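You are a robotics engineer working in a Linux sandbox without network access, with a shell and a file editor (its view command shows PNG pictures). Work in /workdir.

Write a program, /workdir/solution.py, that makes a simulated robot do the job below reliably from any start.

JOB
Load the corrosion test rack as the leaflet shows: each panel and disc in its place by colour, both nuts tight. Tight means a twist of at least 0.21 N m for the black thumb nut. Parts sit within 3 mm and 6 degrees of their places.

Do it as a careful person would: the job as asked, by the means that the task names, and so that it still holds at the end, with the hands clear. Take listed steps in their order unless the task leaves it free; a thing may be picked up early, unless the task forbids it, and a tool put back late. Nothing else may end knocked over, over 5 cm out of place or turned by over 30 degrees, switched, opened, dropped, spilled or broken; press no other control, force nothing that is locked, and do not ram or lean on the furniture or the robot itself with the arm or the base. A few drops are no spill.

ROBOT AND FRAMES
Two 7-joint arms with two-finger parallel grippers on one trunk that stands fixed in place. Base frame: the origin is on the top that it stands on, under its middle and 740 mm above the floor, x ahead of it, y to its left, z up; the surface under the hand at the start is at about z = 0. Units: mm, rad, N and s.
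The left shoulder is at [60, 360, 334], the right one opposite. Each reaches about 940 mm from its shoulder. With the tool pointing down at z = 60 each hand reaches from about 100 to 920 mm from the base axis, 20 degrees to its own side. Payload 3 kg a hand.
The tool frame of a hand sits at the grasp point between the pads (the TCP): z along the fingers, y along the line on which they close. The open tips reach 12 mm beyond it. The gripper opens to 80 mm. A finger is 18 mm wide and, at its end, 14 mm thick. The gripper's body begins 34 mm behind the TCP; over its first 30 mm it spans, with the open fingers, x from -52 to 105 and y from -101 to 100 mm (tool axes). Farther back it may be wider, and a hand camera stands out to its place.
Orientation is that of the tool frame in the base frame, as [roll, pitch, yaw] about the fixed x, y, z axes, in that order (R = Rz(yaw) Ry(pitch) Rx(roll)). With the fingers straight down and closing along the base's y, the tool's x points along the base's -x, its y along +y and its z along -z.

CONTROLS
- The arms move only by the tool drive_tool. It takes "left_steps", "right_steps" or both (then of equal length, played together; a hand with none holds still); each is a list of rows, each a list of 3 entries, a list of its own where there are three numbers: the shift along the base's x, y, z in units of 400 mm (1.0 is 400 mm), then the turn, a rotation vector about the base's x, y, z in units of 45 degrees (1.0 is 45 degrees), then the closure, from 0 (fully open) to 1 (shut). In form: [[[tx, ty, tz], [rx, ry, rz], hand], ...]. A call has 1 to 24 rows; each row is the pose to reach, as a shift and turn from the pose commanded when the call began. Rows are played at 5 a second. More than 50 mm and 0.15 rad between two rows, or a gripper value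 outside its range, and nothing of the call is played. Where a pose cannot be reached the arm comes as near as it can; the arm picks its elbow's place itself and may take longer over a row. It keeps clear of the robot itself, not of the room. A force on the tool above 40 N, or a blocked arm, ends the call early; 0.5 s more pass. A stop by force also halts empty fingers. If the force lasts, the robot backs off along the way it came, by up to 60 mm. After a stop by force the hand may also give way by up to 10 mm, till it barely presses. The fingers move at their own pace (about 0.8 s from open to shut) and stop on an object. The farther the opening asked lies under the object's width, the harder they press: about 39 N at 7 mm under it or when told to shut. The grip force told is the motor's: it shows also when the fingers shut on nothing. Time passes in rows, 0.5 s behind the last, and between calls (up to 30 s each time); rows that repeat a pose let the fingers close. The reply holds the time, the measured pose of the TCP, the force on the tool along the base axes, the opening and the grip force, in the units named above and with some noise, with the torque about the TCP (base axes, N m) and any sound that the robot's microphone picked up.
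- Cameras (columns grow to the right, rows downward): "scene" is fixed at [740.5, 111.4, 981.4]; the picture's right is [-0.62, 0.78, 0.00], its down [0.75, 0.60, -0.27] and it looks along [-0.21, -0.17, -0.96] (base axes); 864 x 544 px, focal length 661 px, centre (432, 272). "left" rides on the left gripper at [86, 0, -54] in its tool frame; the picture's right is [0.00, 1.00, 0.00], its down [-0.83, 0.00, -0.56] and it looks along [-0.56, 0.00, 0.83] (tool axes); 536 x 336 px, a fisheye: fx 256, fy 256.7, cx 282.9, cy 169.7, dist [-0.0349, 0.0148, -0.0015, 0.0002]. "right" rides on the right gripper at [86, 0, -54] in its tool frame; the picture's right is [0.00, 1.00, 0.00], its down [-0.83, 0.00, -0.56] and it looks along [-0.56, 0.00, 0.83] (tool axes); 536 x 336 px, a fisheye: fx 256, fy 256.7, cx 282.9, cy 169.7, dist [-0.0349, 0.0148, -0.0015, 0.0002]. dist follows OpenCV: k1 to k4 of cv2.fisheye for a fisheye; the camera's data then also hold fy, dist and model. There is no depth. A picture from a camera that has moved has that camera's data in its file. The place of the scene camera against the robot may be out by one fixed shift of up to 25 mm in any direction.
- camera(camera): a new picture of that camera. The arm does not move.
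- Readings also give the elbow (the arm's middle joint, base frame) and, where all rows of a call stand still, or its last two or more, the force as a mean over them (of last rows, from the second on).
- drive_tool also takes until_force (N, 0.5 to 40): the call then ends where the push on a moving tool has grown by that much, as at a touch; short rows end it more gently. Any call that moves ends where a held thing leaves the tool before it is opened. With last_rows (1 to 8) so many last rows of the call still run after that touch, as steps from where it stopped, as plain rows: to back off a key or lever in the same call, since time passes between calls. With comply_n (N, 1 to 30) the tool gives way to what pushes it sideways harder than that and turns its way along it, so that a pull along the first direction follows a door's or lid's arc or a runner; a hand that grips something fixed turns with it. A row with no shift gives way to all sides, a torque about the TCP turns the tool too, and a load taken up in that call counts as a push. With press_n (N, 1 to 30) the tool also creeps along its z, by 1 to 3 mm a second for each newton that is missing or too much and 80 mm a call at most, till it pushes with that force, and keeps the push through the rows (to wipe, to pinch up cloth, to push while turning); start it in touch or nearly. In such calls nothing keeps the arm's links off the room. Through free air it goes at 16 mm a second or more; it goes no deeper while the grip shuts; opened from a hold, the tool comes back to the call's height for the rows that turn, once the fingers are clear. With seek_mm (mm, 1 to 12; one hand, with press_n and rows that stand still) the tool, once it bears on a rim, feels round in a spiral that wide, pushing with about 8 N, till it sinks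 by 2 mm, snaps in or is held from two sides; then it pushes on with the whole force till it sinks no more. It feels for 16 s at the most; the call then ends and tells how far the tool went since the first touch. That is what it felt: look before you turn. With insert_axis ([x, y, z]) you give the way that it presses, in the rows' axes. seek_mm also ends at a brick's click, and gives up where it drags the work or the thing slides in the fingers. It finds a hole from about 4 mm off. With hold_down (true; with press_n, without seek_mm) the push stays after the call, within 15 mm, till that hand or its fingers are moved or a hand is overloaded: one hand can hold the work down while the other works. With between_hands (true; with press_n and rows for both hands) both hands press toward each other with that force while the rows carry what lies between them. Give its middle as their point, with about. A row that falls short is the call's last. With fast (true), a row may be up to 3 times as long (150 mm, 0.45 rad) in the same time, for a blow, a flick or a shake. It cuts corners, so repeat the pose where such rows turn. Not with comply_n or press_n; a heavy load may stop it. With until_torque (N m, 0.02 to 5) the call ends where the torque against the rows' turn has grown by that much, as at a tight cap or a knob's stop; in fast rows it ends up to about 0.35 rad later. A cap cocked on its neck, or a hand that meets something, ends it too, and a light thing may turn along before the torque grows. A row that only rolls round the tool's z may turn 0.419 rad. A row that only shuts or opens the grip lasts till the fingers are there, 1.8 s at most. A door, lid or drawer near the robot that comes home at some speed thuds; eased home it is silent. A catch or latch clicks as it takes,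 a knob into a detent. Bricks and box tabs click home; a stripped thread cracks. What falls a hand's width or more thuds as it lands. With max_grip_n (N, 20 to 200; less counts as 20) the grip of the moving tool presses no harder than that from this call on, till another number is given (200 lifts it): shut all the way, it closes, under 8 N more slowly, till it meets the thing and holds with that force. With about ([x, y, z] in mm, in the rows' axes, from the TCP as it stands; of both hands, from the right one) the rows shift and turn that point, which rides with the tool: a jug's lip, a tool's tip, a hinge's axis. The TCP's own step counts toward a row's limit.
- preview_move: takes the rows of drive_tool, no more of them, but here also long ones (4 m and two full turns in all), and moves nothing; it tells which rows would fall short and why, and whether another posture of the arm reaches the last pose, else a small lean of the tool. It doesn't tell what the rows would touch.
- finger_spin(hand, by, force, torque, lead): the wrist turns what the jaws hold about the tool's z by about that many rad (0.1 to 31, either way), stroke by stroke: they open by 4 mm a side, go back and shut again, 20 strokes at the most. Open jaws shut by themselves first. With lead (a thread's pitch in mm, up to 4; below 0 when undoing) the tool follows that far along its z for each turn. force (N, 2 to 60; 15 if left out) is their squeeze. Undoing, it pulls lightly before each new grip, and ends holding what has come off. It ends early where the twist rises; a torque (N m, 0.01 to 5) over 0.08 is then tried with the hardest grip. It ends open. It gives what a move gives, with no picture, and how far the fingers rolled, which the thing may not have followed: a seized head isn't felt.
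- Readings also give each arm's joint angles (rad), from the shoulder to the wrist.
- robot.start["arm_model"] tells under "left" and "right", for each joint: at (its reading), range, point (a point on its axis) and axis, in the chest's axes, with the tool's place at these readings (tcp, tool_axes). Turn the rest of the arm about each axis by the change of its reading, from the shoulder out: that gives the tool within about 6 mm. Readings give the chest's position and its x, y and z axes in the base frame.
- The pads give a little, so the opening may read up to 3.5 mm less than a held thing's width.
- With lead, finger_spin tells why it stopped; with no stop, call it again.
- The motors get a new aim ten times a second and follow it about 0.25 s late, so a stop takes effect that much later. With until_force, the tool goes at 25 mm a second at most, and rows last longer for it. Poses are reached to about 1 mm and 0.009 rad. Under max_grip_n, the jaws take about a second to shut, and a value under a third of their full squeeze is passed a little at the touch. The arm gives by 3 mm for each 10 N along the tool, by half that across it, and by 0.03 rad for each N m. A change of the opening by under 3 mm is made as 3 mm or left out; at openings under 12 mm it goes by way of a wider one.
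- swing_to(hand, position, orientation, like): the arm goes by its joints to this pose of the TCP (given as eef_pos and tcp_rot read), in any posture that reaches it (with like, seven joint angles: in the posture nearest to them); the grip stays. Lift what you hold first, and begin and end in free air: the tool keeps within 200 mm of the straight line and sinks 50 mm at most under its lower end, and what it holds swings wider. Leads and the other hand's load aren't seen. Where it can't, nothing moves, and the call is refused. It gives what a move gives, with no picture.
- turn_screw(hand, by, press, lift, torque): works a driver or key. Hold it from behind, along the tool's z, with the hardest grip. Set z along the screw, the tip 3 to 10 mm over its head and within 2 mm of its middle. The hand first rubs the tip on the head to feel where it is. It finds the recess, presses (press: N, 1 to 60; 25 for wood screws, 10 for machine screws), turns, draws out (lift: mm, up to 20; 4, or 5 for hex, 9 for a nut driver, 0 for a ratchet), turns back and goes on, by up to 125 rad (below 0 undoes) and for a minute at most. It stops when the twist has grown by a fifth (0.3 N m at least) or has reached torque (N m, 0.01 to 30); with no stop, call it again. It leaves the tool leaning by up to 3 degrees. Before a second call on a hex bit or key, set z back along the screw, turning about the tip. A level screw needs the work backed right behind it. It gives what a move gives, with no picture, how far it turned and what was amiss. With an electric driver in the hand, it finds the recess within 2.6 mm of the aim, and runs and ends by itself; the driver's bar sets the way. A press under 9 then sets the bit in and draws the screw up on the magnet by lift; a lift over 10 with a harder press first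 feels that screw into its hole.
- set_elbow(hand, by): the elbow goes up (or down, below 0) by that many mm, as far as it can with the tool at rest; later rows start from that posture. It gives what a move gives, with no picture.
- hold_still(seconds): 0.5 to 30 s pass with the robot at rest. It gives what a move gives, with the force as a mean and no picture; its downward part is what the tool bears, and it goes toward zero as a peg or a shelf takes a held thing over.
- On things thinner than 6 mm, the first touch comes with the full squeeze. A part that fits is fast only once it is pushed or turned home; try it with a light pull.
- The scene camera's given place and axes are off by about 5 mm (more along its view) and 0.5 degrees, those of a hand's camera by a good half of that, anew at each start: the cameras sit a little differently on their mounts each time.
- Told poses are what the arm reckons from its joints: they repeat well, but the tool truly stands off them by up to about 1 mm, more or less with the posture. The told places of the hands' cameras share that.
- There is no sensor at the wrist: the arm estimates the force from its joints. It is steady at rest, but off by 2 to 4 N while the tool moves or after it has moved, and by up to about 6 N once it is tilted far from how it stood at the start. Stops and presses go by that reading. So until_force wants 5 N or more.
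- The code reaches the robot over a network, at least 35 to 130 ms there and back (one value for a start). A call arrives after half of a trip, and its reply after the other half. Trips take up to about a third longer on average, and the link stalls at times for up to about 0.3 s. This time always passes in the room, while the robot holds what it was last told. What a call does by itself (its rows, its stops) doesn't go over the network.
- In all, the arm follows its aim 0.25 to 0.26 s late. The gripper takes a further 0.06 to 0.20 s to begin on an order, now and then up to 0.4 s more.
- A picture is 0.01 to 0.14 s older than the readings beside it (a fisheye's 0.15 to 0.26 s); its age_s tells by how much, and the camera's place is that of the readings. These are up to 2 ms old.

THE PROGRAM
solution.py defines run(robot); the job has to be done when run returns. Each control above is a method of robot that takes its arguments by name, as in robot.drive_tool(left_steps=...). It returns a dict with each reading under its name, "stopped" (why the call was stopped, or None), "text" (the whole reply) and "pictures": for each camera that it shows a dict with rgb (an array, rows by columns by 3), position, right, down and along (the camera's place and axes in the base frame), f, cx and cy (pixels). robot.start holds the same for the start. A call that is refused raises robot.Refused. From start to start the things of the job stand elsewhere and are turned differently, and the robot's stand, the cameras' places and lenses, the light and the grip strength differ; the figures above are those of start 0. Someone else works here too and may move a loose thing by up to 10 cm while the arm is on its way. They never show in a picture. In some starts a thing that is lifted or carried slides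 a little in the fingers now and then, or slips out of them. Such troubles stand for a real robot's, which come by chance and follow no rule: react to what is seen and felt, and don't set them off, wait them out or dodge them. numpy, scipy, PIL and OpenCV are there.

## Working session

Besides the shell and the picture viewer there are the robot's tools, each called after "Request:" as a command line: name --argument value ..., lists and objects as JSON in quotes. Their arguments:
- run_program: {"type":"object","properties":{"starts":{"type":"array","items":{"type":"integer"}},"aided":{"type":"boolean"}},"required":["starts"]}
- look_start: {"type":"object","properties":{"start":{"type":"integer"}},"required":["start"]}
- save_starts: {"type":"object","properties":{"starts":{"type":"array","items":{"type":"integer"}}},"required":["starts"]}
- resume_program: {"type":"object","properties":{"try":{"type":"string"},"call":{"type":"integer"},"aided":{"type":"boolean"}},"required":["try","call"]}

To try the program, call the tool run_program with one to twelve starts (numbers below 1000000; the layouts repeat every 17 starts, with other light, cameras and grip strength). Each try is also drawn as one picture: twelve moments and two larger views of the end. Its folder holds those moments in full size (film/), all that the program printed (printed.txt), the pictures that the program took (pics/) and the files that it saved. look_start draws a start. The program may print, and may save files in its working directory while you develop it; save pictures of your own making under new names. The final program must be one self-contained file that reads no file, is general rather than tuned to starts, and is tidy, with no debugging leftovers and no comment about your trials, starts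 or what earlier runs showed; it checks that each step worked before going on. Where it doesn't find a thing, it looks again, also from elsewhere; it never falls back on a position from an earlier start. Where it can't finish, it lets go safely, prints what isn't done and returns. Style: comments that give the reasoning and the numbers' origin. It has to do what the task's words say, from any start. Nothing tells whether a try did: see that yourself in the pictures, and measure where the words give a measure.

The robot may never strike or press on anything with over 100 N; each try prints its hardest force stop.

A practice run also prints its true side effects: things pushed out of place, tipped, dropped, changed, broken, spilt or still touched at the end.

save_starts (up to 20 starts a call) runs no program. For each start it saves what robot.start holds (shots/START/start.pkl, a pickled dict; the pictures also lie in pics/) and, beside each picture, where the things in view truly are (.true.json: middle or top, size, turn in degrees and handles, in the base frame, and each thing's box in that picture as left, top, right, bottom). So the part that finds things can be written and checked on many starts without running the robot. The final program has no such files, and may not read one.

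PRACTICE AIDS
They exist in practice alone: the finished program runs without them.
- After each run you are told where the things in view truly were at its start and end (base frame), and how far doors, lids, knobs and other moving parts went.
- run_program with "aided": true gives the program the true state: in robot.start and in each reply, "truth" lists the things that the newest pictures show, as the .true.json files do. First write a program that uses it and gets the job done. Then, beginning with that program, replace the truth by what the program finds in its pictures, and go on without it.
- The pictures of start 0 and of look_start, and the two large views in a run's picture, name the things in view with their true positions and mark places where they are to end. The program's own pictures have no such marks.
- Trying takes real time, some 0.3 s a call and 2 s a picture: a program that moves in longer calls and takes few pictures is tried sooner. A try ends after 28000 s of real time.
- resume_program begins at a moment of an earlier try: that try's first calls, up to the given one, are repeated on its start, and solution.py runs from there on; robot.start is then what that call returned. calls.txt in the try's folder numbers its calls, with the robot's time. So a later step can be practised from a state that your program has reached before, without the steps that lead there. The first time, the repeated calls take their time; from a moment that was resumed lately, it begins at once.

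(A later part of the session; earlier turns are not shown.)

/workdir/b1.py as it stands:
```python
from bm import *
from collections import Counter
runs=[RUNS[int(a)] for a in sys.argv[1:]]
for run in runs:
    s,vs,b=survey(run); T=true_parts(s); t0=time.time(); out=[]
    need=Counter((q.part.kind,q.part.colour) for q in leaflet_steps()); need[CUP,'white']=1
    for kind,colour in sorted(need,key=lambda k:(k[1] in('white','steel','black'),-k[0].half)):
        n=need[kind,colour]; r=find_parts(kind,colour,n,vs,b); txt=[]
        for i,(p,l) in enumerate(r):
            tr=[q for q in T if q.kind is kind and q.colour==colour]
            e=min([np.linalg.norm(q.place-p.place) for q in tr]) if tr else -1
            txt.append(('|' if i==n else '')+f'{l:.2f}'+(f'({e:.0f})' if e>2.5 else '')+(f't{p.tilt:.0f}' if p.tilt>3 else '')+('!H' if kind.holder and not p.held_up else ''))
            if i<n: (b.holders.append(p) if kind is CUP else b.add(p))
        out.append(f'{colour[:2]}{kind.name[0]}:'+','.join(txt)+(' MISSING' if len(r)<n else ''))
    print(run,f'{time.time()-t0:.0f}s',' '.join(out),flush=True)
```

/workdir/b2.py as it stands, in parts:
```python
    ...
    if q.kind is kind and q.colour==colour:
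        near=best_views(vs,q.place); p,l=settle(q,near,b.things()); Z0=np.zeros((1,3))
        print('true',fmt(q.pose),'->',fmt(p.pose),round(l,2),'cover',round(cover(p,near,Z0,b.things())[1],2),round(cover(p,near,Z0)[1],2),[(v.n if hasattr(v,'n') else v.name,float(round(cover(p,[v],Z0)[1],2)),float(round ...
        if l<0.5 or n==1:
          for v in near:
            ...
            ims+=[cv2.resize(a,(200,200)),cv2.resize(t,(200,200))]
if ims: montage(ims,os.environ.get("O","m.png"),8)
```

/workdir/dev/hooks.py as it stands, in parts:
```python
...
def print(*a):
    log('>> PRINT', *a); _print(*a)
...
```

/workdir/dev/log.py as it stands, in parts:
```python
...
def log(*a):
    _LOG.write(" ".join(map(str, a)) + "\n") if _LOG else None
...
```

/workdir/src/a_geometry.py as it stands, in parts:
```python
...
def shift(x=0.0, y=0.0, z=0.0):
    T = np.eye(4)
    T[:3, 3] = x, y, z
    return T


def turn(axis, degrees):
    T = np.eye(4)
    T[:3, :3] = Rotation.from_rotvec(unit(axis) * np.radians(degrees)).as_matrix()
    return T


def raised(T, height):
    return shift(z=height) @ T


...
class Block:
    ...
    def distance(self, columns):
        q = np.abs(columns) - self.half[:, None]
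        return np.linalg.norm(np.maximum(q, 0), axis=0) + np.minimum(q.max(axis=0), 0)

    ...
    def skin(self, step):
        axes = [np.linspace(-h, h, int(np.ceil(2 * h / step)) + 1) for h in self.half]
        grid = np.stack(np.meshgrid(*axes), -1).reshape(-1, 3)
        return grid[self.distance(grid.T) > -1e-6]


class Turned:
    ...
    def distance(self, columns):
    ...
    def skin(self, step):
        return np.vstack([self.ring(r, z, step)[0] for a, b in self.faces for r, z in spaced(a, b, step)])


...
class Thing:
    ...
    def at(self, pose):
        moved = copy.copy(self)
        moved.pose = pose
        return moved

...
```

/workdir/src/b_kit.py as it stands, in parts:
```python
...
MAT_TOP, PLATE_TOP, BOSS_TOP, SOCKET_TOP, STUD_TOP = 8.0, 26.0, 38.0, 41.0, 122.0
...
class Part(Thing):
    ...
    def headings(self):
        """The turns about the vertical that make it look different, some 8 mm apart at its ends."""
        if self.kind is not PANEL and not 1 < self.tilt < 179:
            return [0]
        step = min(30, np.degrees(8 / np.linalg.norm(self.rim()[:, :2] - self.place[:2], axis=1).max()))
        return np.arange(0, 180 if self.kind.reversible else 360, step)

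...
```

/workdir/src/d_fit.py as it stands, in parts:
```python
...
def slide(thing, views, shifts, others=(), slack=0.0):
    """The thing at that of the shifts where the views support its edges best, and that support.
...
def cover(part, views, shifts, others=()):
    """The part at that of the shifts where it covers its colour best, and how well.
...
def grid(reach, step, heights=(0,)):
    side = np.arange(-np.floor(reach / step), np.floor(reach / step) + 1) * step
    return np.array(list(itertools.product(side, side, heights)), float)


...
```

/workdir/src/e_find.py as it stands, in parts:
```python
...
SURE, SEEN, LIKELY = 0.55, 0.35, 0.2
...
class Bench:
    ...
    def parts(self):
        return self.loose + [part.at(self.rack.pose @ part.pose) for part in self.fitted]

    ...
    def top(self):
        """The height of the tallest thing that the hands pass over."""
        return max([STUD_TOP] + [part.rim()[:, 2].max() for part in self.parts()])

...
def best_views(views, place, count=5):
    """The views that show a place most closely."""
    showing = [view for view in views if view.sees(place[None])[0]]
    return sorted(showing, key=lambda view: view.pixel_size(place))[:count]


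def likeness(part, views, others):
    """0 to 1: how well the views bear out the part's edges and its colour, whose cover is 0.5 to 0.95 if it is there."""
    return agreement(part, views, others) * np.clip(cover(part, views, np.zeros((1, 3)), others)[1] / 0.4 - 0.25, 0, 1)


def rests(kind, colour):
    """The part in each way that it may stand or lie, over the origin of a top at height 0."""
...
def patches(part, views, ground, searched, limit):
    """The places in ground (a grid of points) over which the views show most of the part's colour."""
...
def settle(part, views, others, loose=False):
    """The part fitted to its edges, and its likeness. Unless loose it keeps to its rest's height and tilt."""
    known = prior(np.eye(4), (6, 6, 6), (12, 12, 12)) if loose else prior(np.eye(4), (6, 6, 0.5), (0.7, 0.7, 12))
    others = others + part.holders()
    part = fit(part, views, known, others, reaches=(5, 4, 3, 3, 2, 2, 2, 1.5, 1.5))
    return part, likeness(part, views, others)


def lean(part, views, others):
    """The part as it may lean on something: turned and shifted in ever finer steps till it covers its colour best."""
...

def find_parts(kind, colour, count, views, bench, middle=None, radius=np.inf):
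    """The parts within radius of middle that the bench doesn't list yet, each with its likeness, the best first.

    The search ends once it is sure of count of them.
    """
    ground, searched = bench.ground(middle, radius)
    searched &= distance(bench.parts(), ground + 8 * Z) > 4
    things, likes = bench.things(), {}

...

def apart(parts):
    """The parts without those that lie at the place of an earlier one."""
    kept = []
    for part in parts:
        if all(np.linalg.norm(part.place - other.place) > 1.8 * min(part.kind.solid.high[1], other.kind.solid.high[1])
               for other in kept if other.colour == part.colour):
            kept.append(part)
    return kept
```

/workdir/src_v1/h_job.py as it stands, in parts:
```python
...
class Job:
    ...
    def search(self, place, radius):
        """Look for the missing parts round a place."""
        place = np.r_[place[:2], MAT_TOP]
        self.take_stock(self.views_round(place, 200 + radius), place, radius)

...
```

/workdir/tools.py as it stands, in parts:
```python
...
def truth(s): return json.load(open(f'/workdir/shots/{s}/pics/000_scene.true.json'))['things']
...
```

```bash
cd /workdir; ls runs/015_start52 | grep -v pkl; sed -i 's/if l<0.5 or n==1:/if l<0.5 or n==1 or min(np.linalg.norm(p.place-x.place) for x,_ in r)>3:/; s/montage(ims,os.environ.get("O","m.png"),8)/montage(ims,os.environ.get("O","m.png"),10,0.8)/; s/near=best_views(vs,q.place); p,l=settle(q,near,b.things())/near=best_views(vs,q.place); p,l=settle(q,near,b.things())/' b2.py; (O=a.png python3 b2.py 009_start39 white spacer 6; O=b.png python3 b2.py 009_start41 white spacer 6; O=c.png python3 b2.py 015_start67 white spacer 6; O=d.png python3 b2.py 009_start49 white spacer 6) | cut -c1-150 | grep -v '0\.[67][0-9]* cover' | grep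 -v '^found.* 0\.[67][0-9]*$';  python3 -c "
import cv2,numpy as np
cv2.imwrite('v/m.png',np.vstack([cv2.imread(f'v/{c}.png') for c in 'abcd']))"
```

```text
calls.txt
film
film.png
log.txt
pics
printed.txt
solution.py
found [734.9 -232.8 7.9] z[0.00 0.00 1.00] h8.1 0.56
found [726.5 -109.0 16.0] z[0.00 0.00 1.00] h-5.7 0.48
found [253.7 115.2 18.1] z[0.75 0.66 0.00] h44.6 0.41
found [209.6 53.1 17.6] z[0.69 0.72 -0.00] h-128.9 0.28
found [757.9 -125.6 16.0] z[0.00 -0.00 1.00] h-0.2 0.22
true [727.0 -109.0 16.0] z[0.00 0.00 1.00] h0.0 -> [726.5 -109.0 16.0] z[0.00 0.00 1.00] h-5.6 0.49 cover 0.45 0.52 [('p007', 0.36, 0.6), ('p004', 0.4
true [736.0 -232.0 8.0] z[0.00 0.00 1.00] h0.0 -> [734.8 -232.7 8.0] z[0.00 0.00 1.00] h-7.8 0.57 cover 0.63 0.63 [('p004', 0.64, 0.61), ('p007', 0.59
found [723.4 -217.8 7.9] z[0.00 0.00 1.00] h-8.4 0.59
found [702.6 -57.2 16.1] z[-0.00 -0.00 1.00] h1.5 0.57
found [677.5 -3.6 8.0] z[0.00 0.00 1.00] h-0.2 0.49
found [208.1 53.1 16.0] z[-0.00 0.00 1.00] h5.8 0.36
found [261.3 107.0 16.1] z[-0.00 0.00 1.00] h5.3 0.33
found [746.3 -73.8 9.9] z[0.16 0.99 0.00] h83.8 0.25
found [231.3 140.6 17.7] z[-0.73 0.68 -0.00] h-45.5 0.25
found [-65.8 303.5 8.1] z[-0.00 0.00 1.00] h-0.0 0.24
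found [757.1 -122.9 18.2] z[-0.95 0.32 0.00] h167.6 0.21
true [746.0 -73.0 8.0] z[0.00 0.00 1.00] h0.0 -> [745.1 -73.6 8.1] z[-0.00 0.00 1.00] h0.2 0.56 cover 0.53 0.27 [('p007', 0.28, 0.61), ('p040', 0.18, 
true [723.0 -217.0 8.0] z[0.00 0.00 1.00] h0.0 -> [723.4 -217.8 7.8] z[0.00 0.00 1.00] h9.0 0.58 cover 0.68 0.66 [('p004', 0.57, 0.61), ('p007', 0.63,
true [703.0 -57.0 16.0] z[0.00 0.00 1.00] h0.0 -> [702.6 -57.2 16.1] z[-0.00 -0.00 1.00] h2.9 0.58 cover 0.48 0.51 [('p007', 0.43, 0.64), ('p040', 0.4
true [679.0 -3.0 9.0] z[0.57 0.82 0.00] h55.0 -> [678.2 -4.4 9.0] z[0.56 0.83 -0.00] h-122.1 0.48 cover 0.59 0.54 [('p016', 0.23, 0.36), ('p007', 0.42
found [295.2 72.4 16.2] z[-0.00 0.00 1.00] h-5.7 0.42
found [409.5 -241.8 7.8] z[-0.00 -0.00 1.00] h-5.2 0.4
found [240.8 18.6 15.8] z[-0.00 0.00 1.00] h6.6 0.35
found [233.5 133.2 16.0] z[0.00 0.00 1.00] h-2.2 0.33
found [265.0 105.3 16.2] z[-0.00 -0.00 1.00] h0.1 0.25
found [778.3 -136.7 18.0] z[-0.39 0.92 0.00] h111.1 0.23
true [412.0 -241.0 9.0] z[0.78 0.63 0.00] h39.0 -> [411.1 -242.3 8.7] z[0.78 0.63 -0.00] h-141.7 0.5 cover 0.49 0.45 [(39, 0.28, 0.56), (13, 0.54, 0.3
found [678.2 -514.2 8.0] z[-0.00 0.00 1.00] h-0.3 0.58
found [611.2 -587.8 7.9] z[0.00 0.00 1.00] h7.9 0.58
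found [680.5 -365.5 12.0] z[0.87 0.02 0.49] h-3.0 0.55
found [445.6 -646.4 7.9] z[0.00 0.00 1.00] h-3.3 0.55
found [459.5 -3.9 24.3] z[-0.00 0.74 0.67] h61.8 0.39
found [649.2 -437.0 18.0] z[-0.06 1.00 -0.00] h-94.3 0.3
found [565.9 13.6 17.9] z[-0.81 0.59 0.00] h144.7 0.22
found [460.5 36.6 17.9] z[-0.13 0.99 -0.00] h-81.4 0.21
found [384.9 -9.5 15.9] z[-0.00 0.00 1.00] h6.3 0.2
true [678.0 -364.0 9.0] z[-0.99 0.10 0.00] h174.0 -> [676.9 -365.7 9.1] z[-1.00 0.09 0.00] h174.3 0.45 cover 0.71 0.68 [('p036', 0.52, 0.43), ('p007',
true [612.0 -587.0 8.0] z[0.00 0.00 1.00] h0.0 -> [611.1 -587.7 7.9] z[0.00 0.00 1.00] h-6.5 0.58 cover 0.58 0.58 [('p004', 0.6, 0.59), ('p007', 0.6, 
true [370.0 -637.0 8.0] z[0.00 0.00 1.00] h0.0 -> [369.6 -638.2 8.0] z[0.00 0.00 1.00] h5.8 0.59 cover 0.57 0.57 [('p004', 0.68, 0.63), ('p007', 0.55,
true [446.0 -645.0 8.0] z[0.00 0.00 1.00] h0.0 -> [445.6 -646.4 7.9] z[0.00 0.00 1.00] h3.5 0.56 cover 0.62 0.62 [('p004', 0.73, 0.73), ('p007', 0.58,
true [679.0 -513.0 8.0] z[0.00 0.00 1.00] h0.0 -> [678.2 -514.2 8.0] z[-0.00 0.00 1.00] h1.8 0.58 cover 0.68 0.4 [('p007', 0.35, 0.59), ('p004', 0.33,
```

View /workdir/v/m.png

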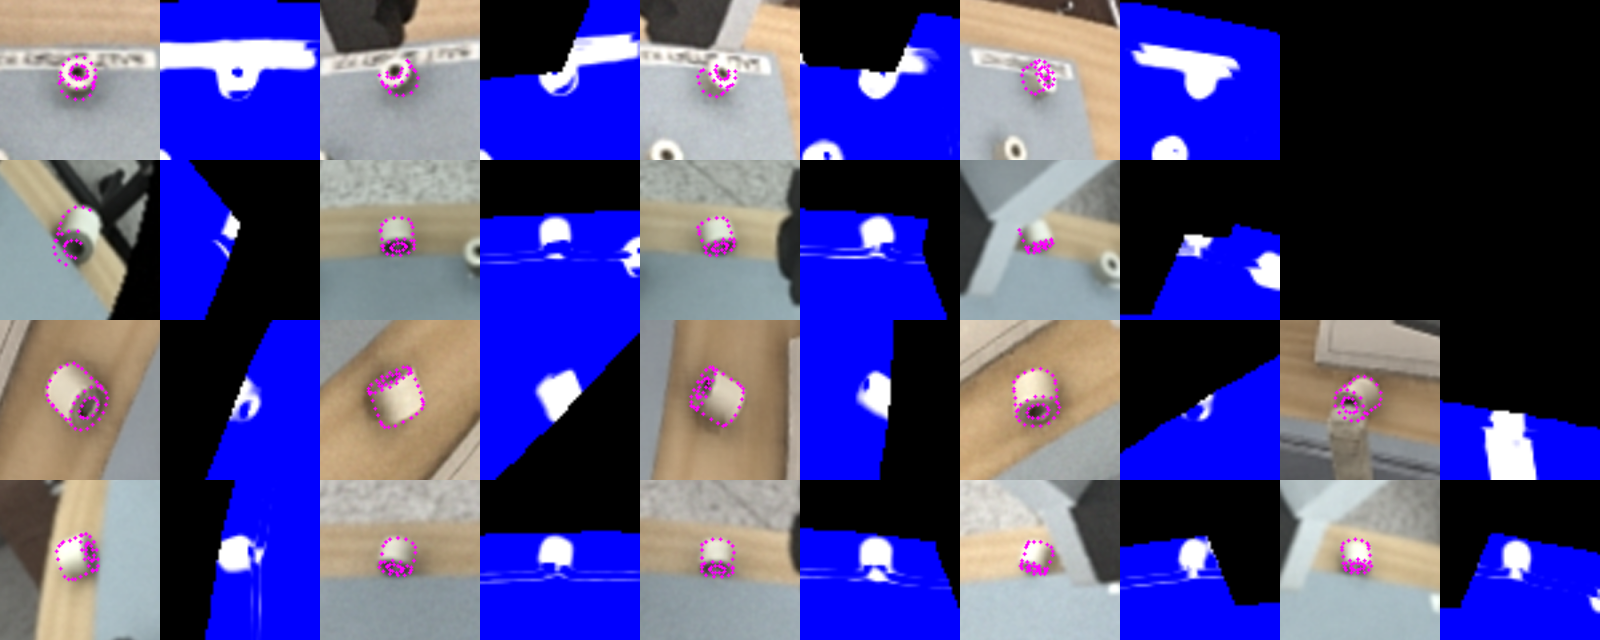

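```bash
cd /workdir; python3 - <<'E'
p='src/e_find.py'; s=open(p).read()
a=s.index('def find_parts('); b=s.index('def apart(')
s=s[:a]+'''def roughly(rest, place, views):
    """The part in this rest near a place, to about a millimetre, and how well it covers its colour there.

    Silhouettes lead to it from afar; among those that do nearly as well as the best, edges decide.
    """
    reach = rest.kind.reach
    tries = [cover(rest.at(shift(*place) @ turn(Z, yaw) @ rest.pose), views, grid(reach, reach / 6)) for yaw in rest.headings()]
    best = max(map(score, tries))
    if best < 0.15:
        return None, best
    return max((slide(part, views, grid(5, 1.25), slack=1.3) for part, share in tries if share > best - 0.15), key=score)[0], best


def find_parts(kind, colour, count, views, bench, middle=None, radius=np.inf):
    """The parts within radius of middle that the bench doesn't list yet, each with its likeness, the best first.

    The search ends once it is sure of count of them.
    """
    ground, searched = bench.ground(middle, radius)
    searched &= distance(bench.parts(), ground + 8 * Z) > 4
    things, likes, covers = bench.things(), {}, {}

    def consider(part, like):
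        # It can't lie inside another thing; the limits allow for the errors of both.
        gaps = distance([thing for thing in things if thing.name != "holder" or not part.held_up], part.skin(3))
        if gaps.min() > -4 and (gaps < -1.4).mean() < 0.06 and apart([*bench.parts(), part])[-1] is part:
            likes[part] = like

    for rest in rests(kind, colour):
        if rest.tilt > 1 and len(ranked(likes, SURE)) >= count:
            break
        rough = {}
        for place in patches(rest, views, ground, searched & ((ground[..., 2] == MAT_TOP) | (not rest.held_up)), 4 * count + 16):
            near = best_views(views, place + rest.place)
            part, share = roughly(rest, place, near) if len(near) > 1 else (None, 0)
            if part:
                covers[part] = share
                rough[part] = likeness(part, near, things)
        for part in ranked(rough, 0.05)[:count + 4]:
            # Beside the edge of the mat or the plate it may stand on either top.
            for floor in [MAT_TOP] if rest.held_up else np.unique(bench.floor(part.place + grid(6, 6))):
                start = part.at(raised(part.pose, floor + rest.place[2] - part.place[2]))
                consider(*settle(start, best_views(views, part.place), things))
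    sure = ranked(likes, SURE)
    if len(sure) < count:
        for part in apart(sure + ranked(covers, 0.25))[len(sure):count + 1]:
            part, like = lean(part, best_views(views, part.place), things)
            # A free pose fits any picture a little better than one at rest.
            consider(part, like - 0.08)
    return [(part, likes[part]) for part in ranked(likes, LIKELY)]


def ranked(scores, least):
    """The parts that score above least, the best first, one for each place."""
    return apart(sorted((part for part in scores if scores[part] > least), key=scores.get, reverse=True))


'''+s[b:]
open(p,'w').write(s)
p='src/b_kit.py'; s=open(p).read()
s=s.replace("some 8 mm apart at its ends","some 6 mm apart at its ends").replace("step = min(30, np.degrees(8 /","step = min(22.5, np.degrees(6 /")
open(p,'w').write(s)
E
sed -i "s/txt.append((/if i<n or l>0.3: txt.append((/" b1.py
(timeout 570 python3 b1.py 0 1 2 3 4 5 6 7 > o1.txt 2>&1 & timeout 570 python3 b1.py 8 9 10 11 12 13 14 > o2.txt 2>&1; wait); cat o1.txt o2.txt | sed 's/ orf.*wht/ wht/'
```

```text
009_start35 52s rep:0.71 blp:0.69 grp:0.69 wht:0.59 whp:0.54 whc: MISSING whs:0.69,0.64,0.64,0.62,0.62,0.55 bln:0.76,0.71,|0.30 std:0.80,0.78
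009_start36 45s rep:0.70 blp:0.72 grp:0.67 wht:0.58 whp:0.56 whc:0.68 whs:0.71,0.66,0.61,0.60,0.58,0.49,|0.36(32)t90 bln:0.80,0.78,|0.40 std:0.78,0.78,|0.48(344)!H
009_start37 46s rep:0.70 blp:0.68 grp:0.63 wht:0.64 whp:0.54 whc:0.72 whs:0.72,0.64,0.62,0.62,0.61,0.61 bln:0.79,0.78,|0.36 std:0.76,0.76,|0.32(470)!H
009_start38 54s rep:0.68 blp:0.66 grp:0.59 wht:0.54 whp:0.56 whc:0.68 whs:0.69,0.63,0.60,0.59,0.58,0.56 bln:0.79,0.75,|0.40 std:0.78,0.76
009_start39 56s rep:0.68 blp:0.71(3) grp:0.65 wht:0.60 whp:0.52 whc:0.56 whs:0.66,0.64,0.62,0.60,0.56,0.48 bln:0.74,0.72,|0.32 std:0.79,0.77,|0.46(344)!H
009_start40 36s rep:0.77 blp:0.73 grp:0.64 wht:0.62 whp:0.58 whc: MISSING whs:0.71,0.68,0.66,0.64,0.64,0.62 bln:0.82,0.81,|0.43 std:0.75,0.74
009_start41 56s rep:0.65 blp:0.65 grp:0.67 wht:0.58 whp:0.54 whc:0.63 whs:0.66,0.61,0.59,0.57,0.56,0.48 bln:0.78,0.75 std:0.77,0.75
009_start48 57s rep:0.72 blp:0.72 grp:0.60 wht:0.61 whp:0.51 whc:0.66 whs:0.70,0.64,0.60,0.58,0.58,0.49 bln:0.79,0.76 std:0.79,0.76
009_start49 56s rep:0.67 blp:0.64 grp:0.56 wht:0.61 whp:0.48,|0.38(560)t90!H whc:0.68 whs:0.68,0.60,0.58,0.58,0.54,0.53(4)t61 bln:0.78,0.77,|0.38 std:0.77,0.75
015_start0 46s rep:0.78 blp:0.75 grp:0.76 wht:0.66 whp:0.57 whc: MISSING whs:0.68,0.61,0.60,0.58,0.57,0.45 bln:0.81,0.80,|0.44 std:0.76,0.75
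015_start52 54s rep:0.64(5) blp:0.71(4) grp:0.60(4) wht:0.55 whp:0.45 whc: MISSING whs:0.65,0.64,0.64,0.61,0.57,0.54 bln:0.76,0.74,|0.42 std:0.75,0.72
015_start64 60s rep:0.80 blp:0.74 grp:0.75 wht:0.72t90,|0.41 whp:0.57 whc:0.70,|0.45 whs:0.69,0.65,0.62,0.61,0.60,0.59 bln:0.78,0.65t180,|0.45t90,0.35t90 std:0.73,0.72,|0.41(466)!H
015_start65 43s rep:0.75(3) blp:0.77 grp:0.74 wht:0.66 whp:0.56 whc:0.67 whs:0.72,0.66,0.64,0.63,0.61,0.47(3) bln:0.79,0.78 std:0.79,0.74,|0.47(345)!H
015_start66 48s rep:0.77 blp:0.71 grp:0.70 wht:0.60 whp:0.50 whc:0.68 whs:0.64,0.61,0.59,0.59,0.55,0.55(3) bln:0.80,0.78,|0.46 std:0.76,0.72
015_start67 48s rep:0.72 blp:0.73 grp:0.68 wht:0.68 whp:0.58 whc:0.34 whs:0.74,0.71,0.71,0.70,0.61,0.40(3) bln:0.82,0.57 std:0.80,0.77
```

Request:
save_starts --starts '[52,65]'

```text
shots/52: start.pkl, pics/000_scene.true.json, pics/000_right.true.json, pics/000_left.true.json
shots/65: start.pkl, pics/000_scene.true.json, pics/000_right.true.json, pics/000_left.true.json
```

```bash
cd /workdir; python3 - <<'E'
p='src/e_find.py'; s=open(p).read()
s=s.replace('''        # It can't lie inside another thing; the limits allow for the errors of both.
        gaps = distance([thing for thing in things if thing.name != "holder" or not part.held_up], part.skin(3))
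        if gaps.min() > -4 and (gaps < -1.4).mean() < 0.06 and''','''        # It can't lie inside another thing. Lifted off what it rests on, it is at most off by a millimetre.
        gaps = distance([thing for thing in things if thing.name != "holder" or not part.held_up], part.skin(3) + 1.5 * Z)
        if gaps.min() > -4 and (gaps < -0.8).mean() < 0.1 and''')
open(p,'w').write(s)
E
sleep 20; python3 - <<'E'
from tools import *
for a in (1,52,14,65):
    print(a,[(t['name'][:9],t['centre']) for t in truth(a) if 'panel' in t['name']])
E
grep -h '>> mount' runs/015_start52/log.txt runs/015_start65/log.txt runs/015_start64/log.txt runs/015_start66/log.txt runs/015_start67/log.txt runs/015_start0/log.txt
```

```text
1 [('red scrib', [131.0, 131.0, 48.0]), ('white scr', [244.0, 124.0, 48.0]), ('blue scri', [191.0, 71.0, 48.0]), ('green scr', [184.0, 184.0, 48.0])]
52 [('red scrib', [131.0, 131.0, 48.0]), ('white scr', [244.0, 124.0, 48.0]), ('blue scri', [191.0, 71.0, 48.0]), ('green scr', [184.0, 184.0, 48.0])]
14 [('red scrib', [166.0, 95.0, 48.0]), ('white scr', [279.0, 88.0, 48.0]), ('blue scri', [226.0, 35.0, 48.0]), ('green scr', [219.0, 148.0, 48.0])]
65 [('red scrib', [166.0, 95.0, 48.0]), ('white scr', [279.0, 88.0, 48.0]), ('blue scri', [226.0, 35.0, 48.0]), ('green scr', [219.0, 148.0, 48.0])]
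>> mount [ 0.79 -0.06  1.56] [-0.35  0.09 -0.1 ] rack [392.0 -18.2 -0.5] z[-0.00 -0.00 1.00] h44.7
>> mount [ 1.82 -0.9  -3.03] [0.56 0.04 0.31] rack [391.9 -16.8 -0.6] z[-0.00 -0.00 1.00] h44.3
>> mount [-1.38  0.14 -2.92] [-0.06  0.28 -0.41] rack [427.9 -53.1 0.1] z[-0.00 -0.00 1.00] h45.1
>> mount [ 2.26 -0.06 -1.09] [ 0.16 -0.12  0.23] rack [426.3 -52.7 -0.6] z[-0.00 -0.00 1.00] h44.8
>> mount [-0.82 -2.05  3.69] [ 0.39  0.35 -0.09] rack [465.2 10.2 -0.5] z[-0.00 0.00 1.00] h0.2
>> mount [ 0.35 -0.61  0.5 ] [-0.03 -0.32  0.28] rack [463.8 11.3 -0.2] z[-0.00 -0.00 1.00] h0.0
>> mount [-1.47  1.1   4.09] [ 0.02  0.17 -0.09] rack [465.4 -189.8 -0.2] z[-0.00 -0.00 1.00] h-0.1
>> mount [-2.42  1.94 -3.45] [ 0.22 -0.1   0.13] rack [465.7 -188.5 -0.1] z[-0.00 -0.00 1.00] h0.2
>> mount [ 1.18  3.24 -5.13] [ 0.16  0.12 -0.01] rack [427.5 -53.3 -0.1] z[-0.00 -0.00 1.00] h45.1
>> mount [-1.38  0.26 -1.02] [ 0.22 -0.29  0.39] rack [427.0 -53.8 -0.7] z[-0.00 -0.00 1.00] h44.9
>> mount [2.79 2.45 2.93] [ 0.42  0.07 -0.47] rack [465.1 10.2 -0.3] z[-0.00 0.00 1.00] h0.1
>> mount [ 1.15  0.88 -1.9 ] [0.15 0.33 0.21] rack [463.9 10.1 -0.4] z[-0.00 0.00 1.00] h-0.2
```

```bash
cd /workdir; grep -h -B4 'slipped' runs/015_start0/log.txt | grep -v '^>> find\|camera\|^>> follow\|PRINT' | head -0; python3 - <<'E'
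import re
for r in (0,52,64,65,66,67):
    L=open(f'/workdir/runs/015_start{r}/log.txt').read().split('\n')
    for i,l in enumerate(L):
        if re.search('left the tool|leaves|slipped out of the|no longer between',l) and l.startswith('#'):
            print(r); print('\n'.join(x[:230] for x in L[i-4:i+1]))
E
grep -c PICKED runs/015_start*/log.txt; grep -h 'PRINT' runs/015_start*/log.txt | cut -c1-150
```

```text
0
#158 t296 drive r n5 until_force=9 p[465.8, -245.6, 27.8] F[-1.3, 1.0, -2.4] T-0.09 gap60.0/0  
#159 t298 drive r n1 max_grip_n=200.0 p[465.8, -245.6, 27.7] F[-1.3, 0.8, -2.5] T-0.09 gap45.2/38  
#160 t299 drive r n4  p[465.2, -245.7, 57.0] F[-0.9, 1.3, -4.7] T-0.09 gap45.2/39  
>> PICKED 0s steel disc [464.9 -245.0 19.6] z[-0.00 -0.00 1.00] h0.1 H right stage None like 0.36 held [0.3 0.0 8.1] z[0.00 0.00 -1.00] h179.9
#163 t301 drive r n11  p[464.8, -245.8, 146.3] F[-0.7, 2.4, -4.5] T-0.1 gap0.0/29 stopped in row 3: the held thing left the tool {'stopped in row 3 (right hand)': 'the held thing left the tool; the commanded pose is now the measur
0
#279 t478 drive r n5 until_force=9 p[548.5, -296.9, 22.7] F[-1.4, 1.8, -1.8] T-0.09 gap33.9/0  {'stops so far': 2}
#280 t480 drive r n1 max_grip_n=200.0 p[548.4, -296.9, 22.5] F[-1.3, 1.8, -2.0] T-0.11 gap19.1/39  {'stops so far': 2}
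#281 t481 drive r n4  p[548.5, -296.7, 52.5] F[-3.0, 1.5, -4.1] T-0.06 gap19.1/39  {'stops so far': 2}
>> PICKED 0s white spacer [547.9 -296.5 15.7] z[0.00 0.00 1.00] h-5.8 right stage None like 0.68 held [-0.2 0.0 6.8] z[0.00 -0.00 -1.00] h-179.9
#284 t484 drive r n19  p[528.1, -171.5, 152.4] F[-0.2, 0.4, -3.0] T0.05 gap0.0/30 stopped in row 10: the held thing left the tool {'heard': 'thud', 'stops so far': 2, 'stopped in row 10 (right hand)': 'the held thing left the tool
0
#432 t707 drive r n5 until_force=9 p[390.6, -245.9, 27.2] F[-0.5, 0.8, -3.4] T0.02 gap60.0/0  {'stops so far': 2}
#433 t709 drive r n1 max_grip_n=200.0 p[390.5, -246.0, 27.1] F[-0.7, 0.6, -3.2] T0.02 gap44.7/39  {'stops so far': 2}
#434 t710 drive r n4  p[390.1, -245.9, 57.1] F[-1.8, 0.4, -3.0] T-0.13 gap44.7/39  {'stops so far': 2}
>> PICKED 0s brass disc [389.1 -246.1 19.7] z[0.00 0.00 1.00] h-3.4 H right stage None like 0.80 held [0.3 0.0 7.4] z[-0.00 0.00 -1.00] h-179.9
#437 t712 drive r n15  p[409.9, -202.1, 149.1] F[-1.0, 0.3, -2.3] T-0.02 gap0.0/2 stopped in row 6: the held thing left the tool {'heard': 'thud', 'stops so far': 2, 'stopped in row 6 (right hand)': 'the held thing left the tool; 
67
#162 camera left
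#163 t364 drive l n2  p[279.5, 88.4, 103.4] F[0.1, -0.3, -0.1] T0.04 gap17.3/0  
#164 t366 drive l n5 until_force=9 p[279.2, 87.6, 80.9] F[0.7, 1.3, 0.2] T0.12 gap17.3/0  
#165 t366 drive l n1 max_grip_n=200.0 p[279.2, 87.6, 80.9] F[0.4, 1.3, 0.4] T0.11 gap2.9/34  
#166 t368 drive l n4  p[279.1, 88.0, 111.1] F[0.6, 0.7, 0.0] T0.01 gap0.0/24 stopped in row 4: the held thing left the tool {'stopped in row 4 (left hand)': 'the held thing left the tool; the commanded pose is now the measured one
runs/015_start0/log.txt:24
runs/015_start52/log.txt:2
runs/015_start64/log.txt:4
runs/015_start65/log.txt:0
runs/015_start66/log.txt:0
runs/015_start67/log.txt:1
>> PRINT Trying again: the steel disc was no longer where it had been.
>> PRINT Trying again: the steel disc slipped out of the fingers.
>> PRINT Trying again: the steel disc was no longer where it had been.
>> PRINT Trying again: the right hand was stopped on its way.
>> PRINT Trying again: the fingers met something above the white spacer.
>> PRINT Trying again: the white spacer slipped out of the fingers.
>> PRINT Trying again: the white spacer was no longer where it had been.
>> PRINT Trying again: the brass disc slipped out of the fingers.
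>> PRINT Trying again: the right hand was stopped on its way.
>> PRINT Trying again: the right hand was stopped on its way.
>> PRINT Trying again: the right hand was stopped on its way.
>> PRINT Trying again: the right hand was stopped on its way.
>> PRINT Trying again: the right hand was stopped on its way.
>> PRINT Trying again: the right hand was stopped on its way.
>> PRINT Trying again: the right hand was stopped on its way.
>> PRINT Trying again: the right hand was stopped on its way.
>> PRINT Trying again: the right hand was stopped on its way.
>> PRINT Trying again: the right hand was stopped on its way.
>> PRINT Trying again: the right hand was stopped on its way.
>> PRINT Trying again: the right hand was stopped on its way.
>> PRINT Trying again: the right hand was stopped on its way.
>> PRINT Trying again: the right hand was stopped on its way.
>> PRINT Trying again: the right hand was stopped on its way.
>> PRINT Trying again: the right hand was stopped on its way.
>> PRINT Trying again: the white panel in slot 2 won't go in.
>> PRINT Stopped: there is no place to put the white panel down. Not done: white panel in slot 2, blue panel in slot 3, green panel in slot 4, steel d
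>> PRINT Trying again: the jaws didn't shut on the white panel.
>> PRINT Trying again: the steel disc was no longer where it had been.
>> PRINT Trying again: the steel disc was no longer where it had been.
>> PRINT Trying again: the steel disc was no longer where it had been.
>> PRINT Trying again: the steel disc was no longer where it had been.
>> PRINT Trying again: the steel disc was no longer where it had been.
>> PRINT Trying again: the steel disc was no longer where it had been.
>> PRINT Trying again: the steel disc was no longer where it had been.
>> PRINT Trying again: the steel disc was no longer where it had been.
>> PRINT Stopped: the steel disc on stud 1 failed time and again. Not done: steel disc on stud 1, copper disc on stud 2, white spacer on stud 1, white
>> PRINT Trying again: the red panel was no longer where it had been.
>> PRINT Stopped: no red panel is to be found. Not done: red panel in slot 1, white panel in slot 2, blue panel in slot 3, green panel in slot 4, stee
>> PRINT Trying again: the red panel was no longer where it had been.
>> PRINT Trying again: the right hand was stopped on its way.
>> PRINT Stopped: no red panel is to be found. Not done: red panel in slot 1, white panel in slot 2, blue panel in slot 3, green panel in slot 4, stee
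>> PRINT Trying again: the white panel slipped out of the fingers.
>> PRINT Stopped: no white panel is to be found. Not done: white panel in slot 2, blue panel in slot 3, green panel in slot 4, steel disc on stud 1, c
```

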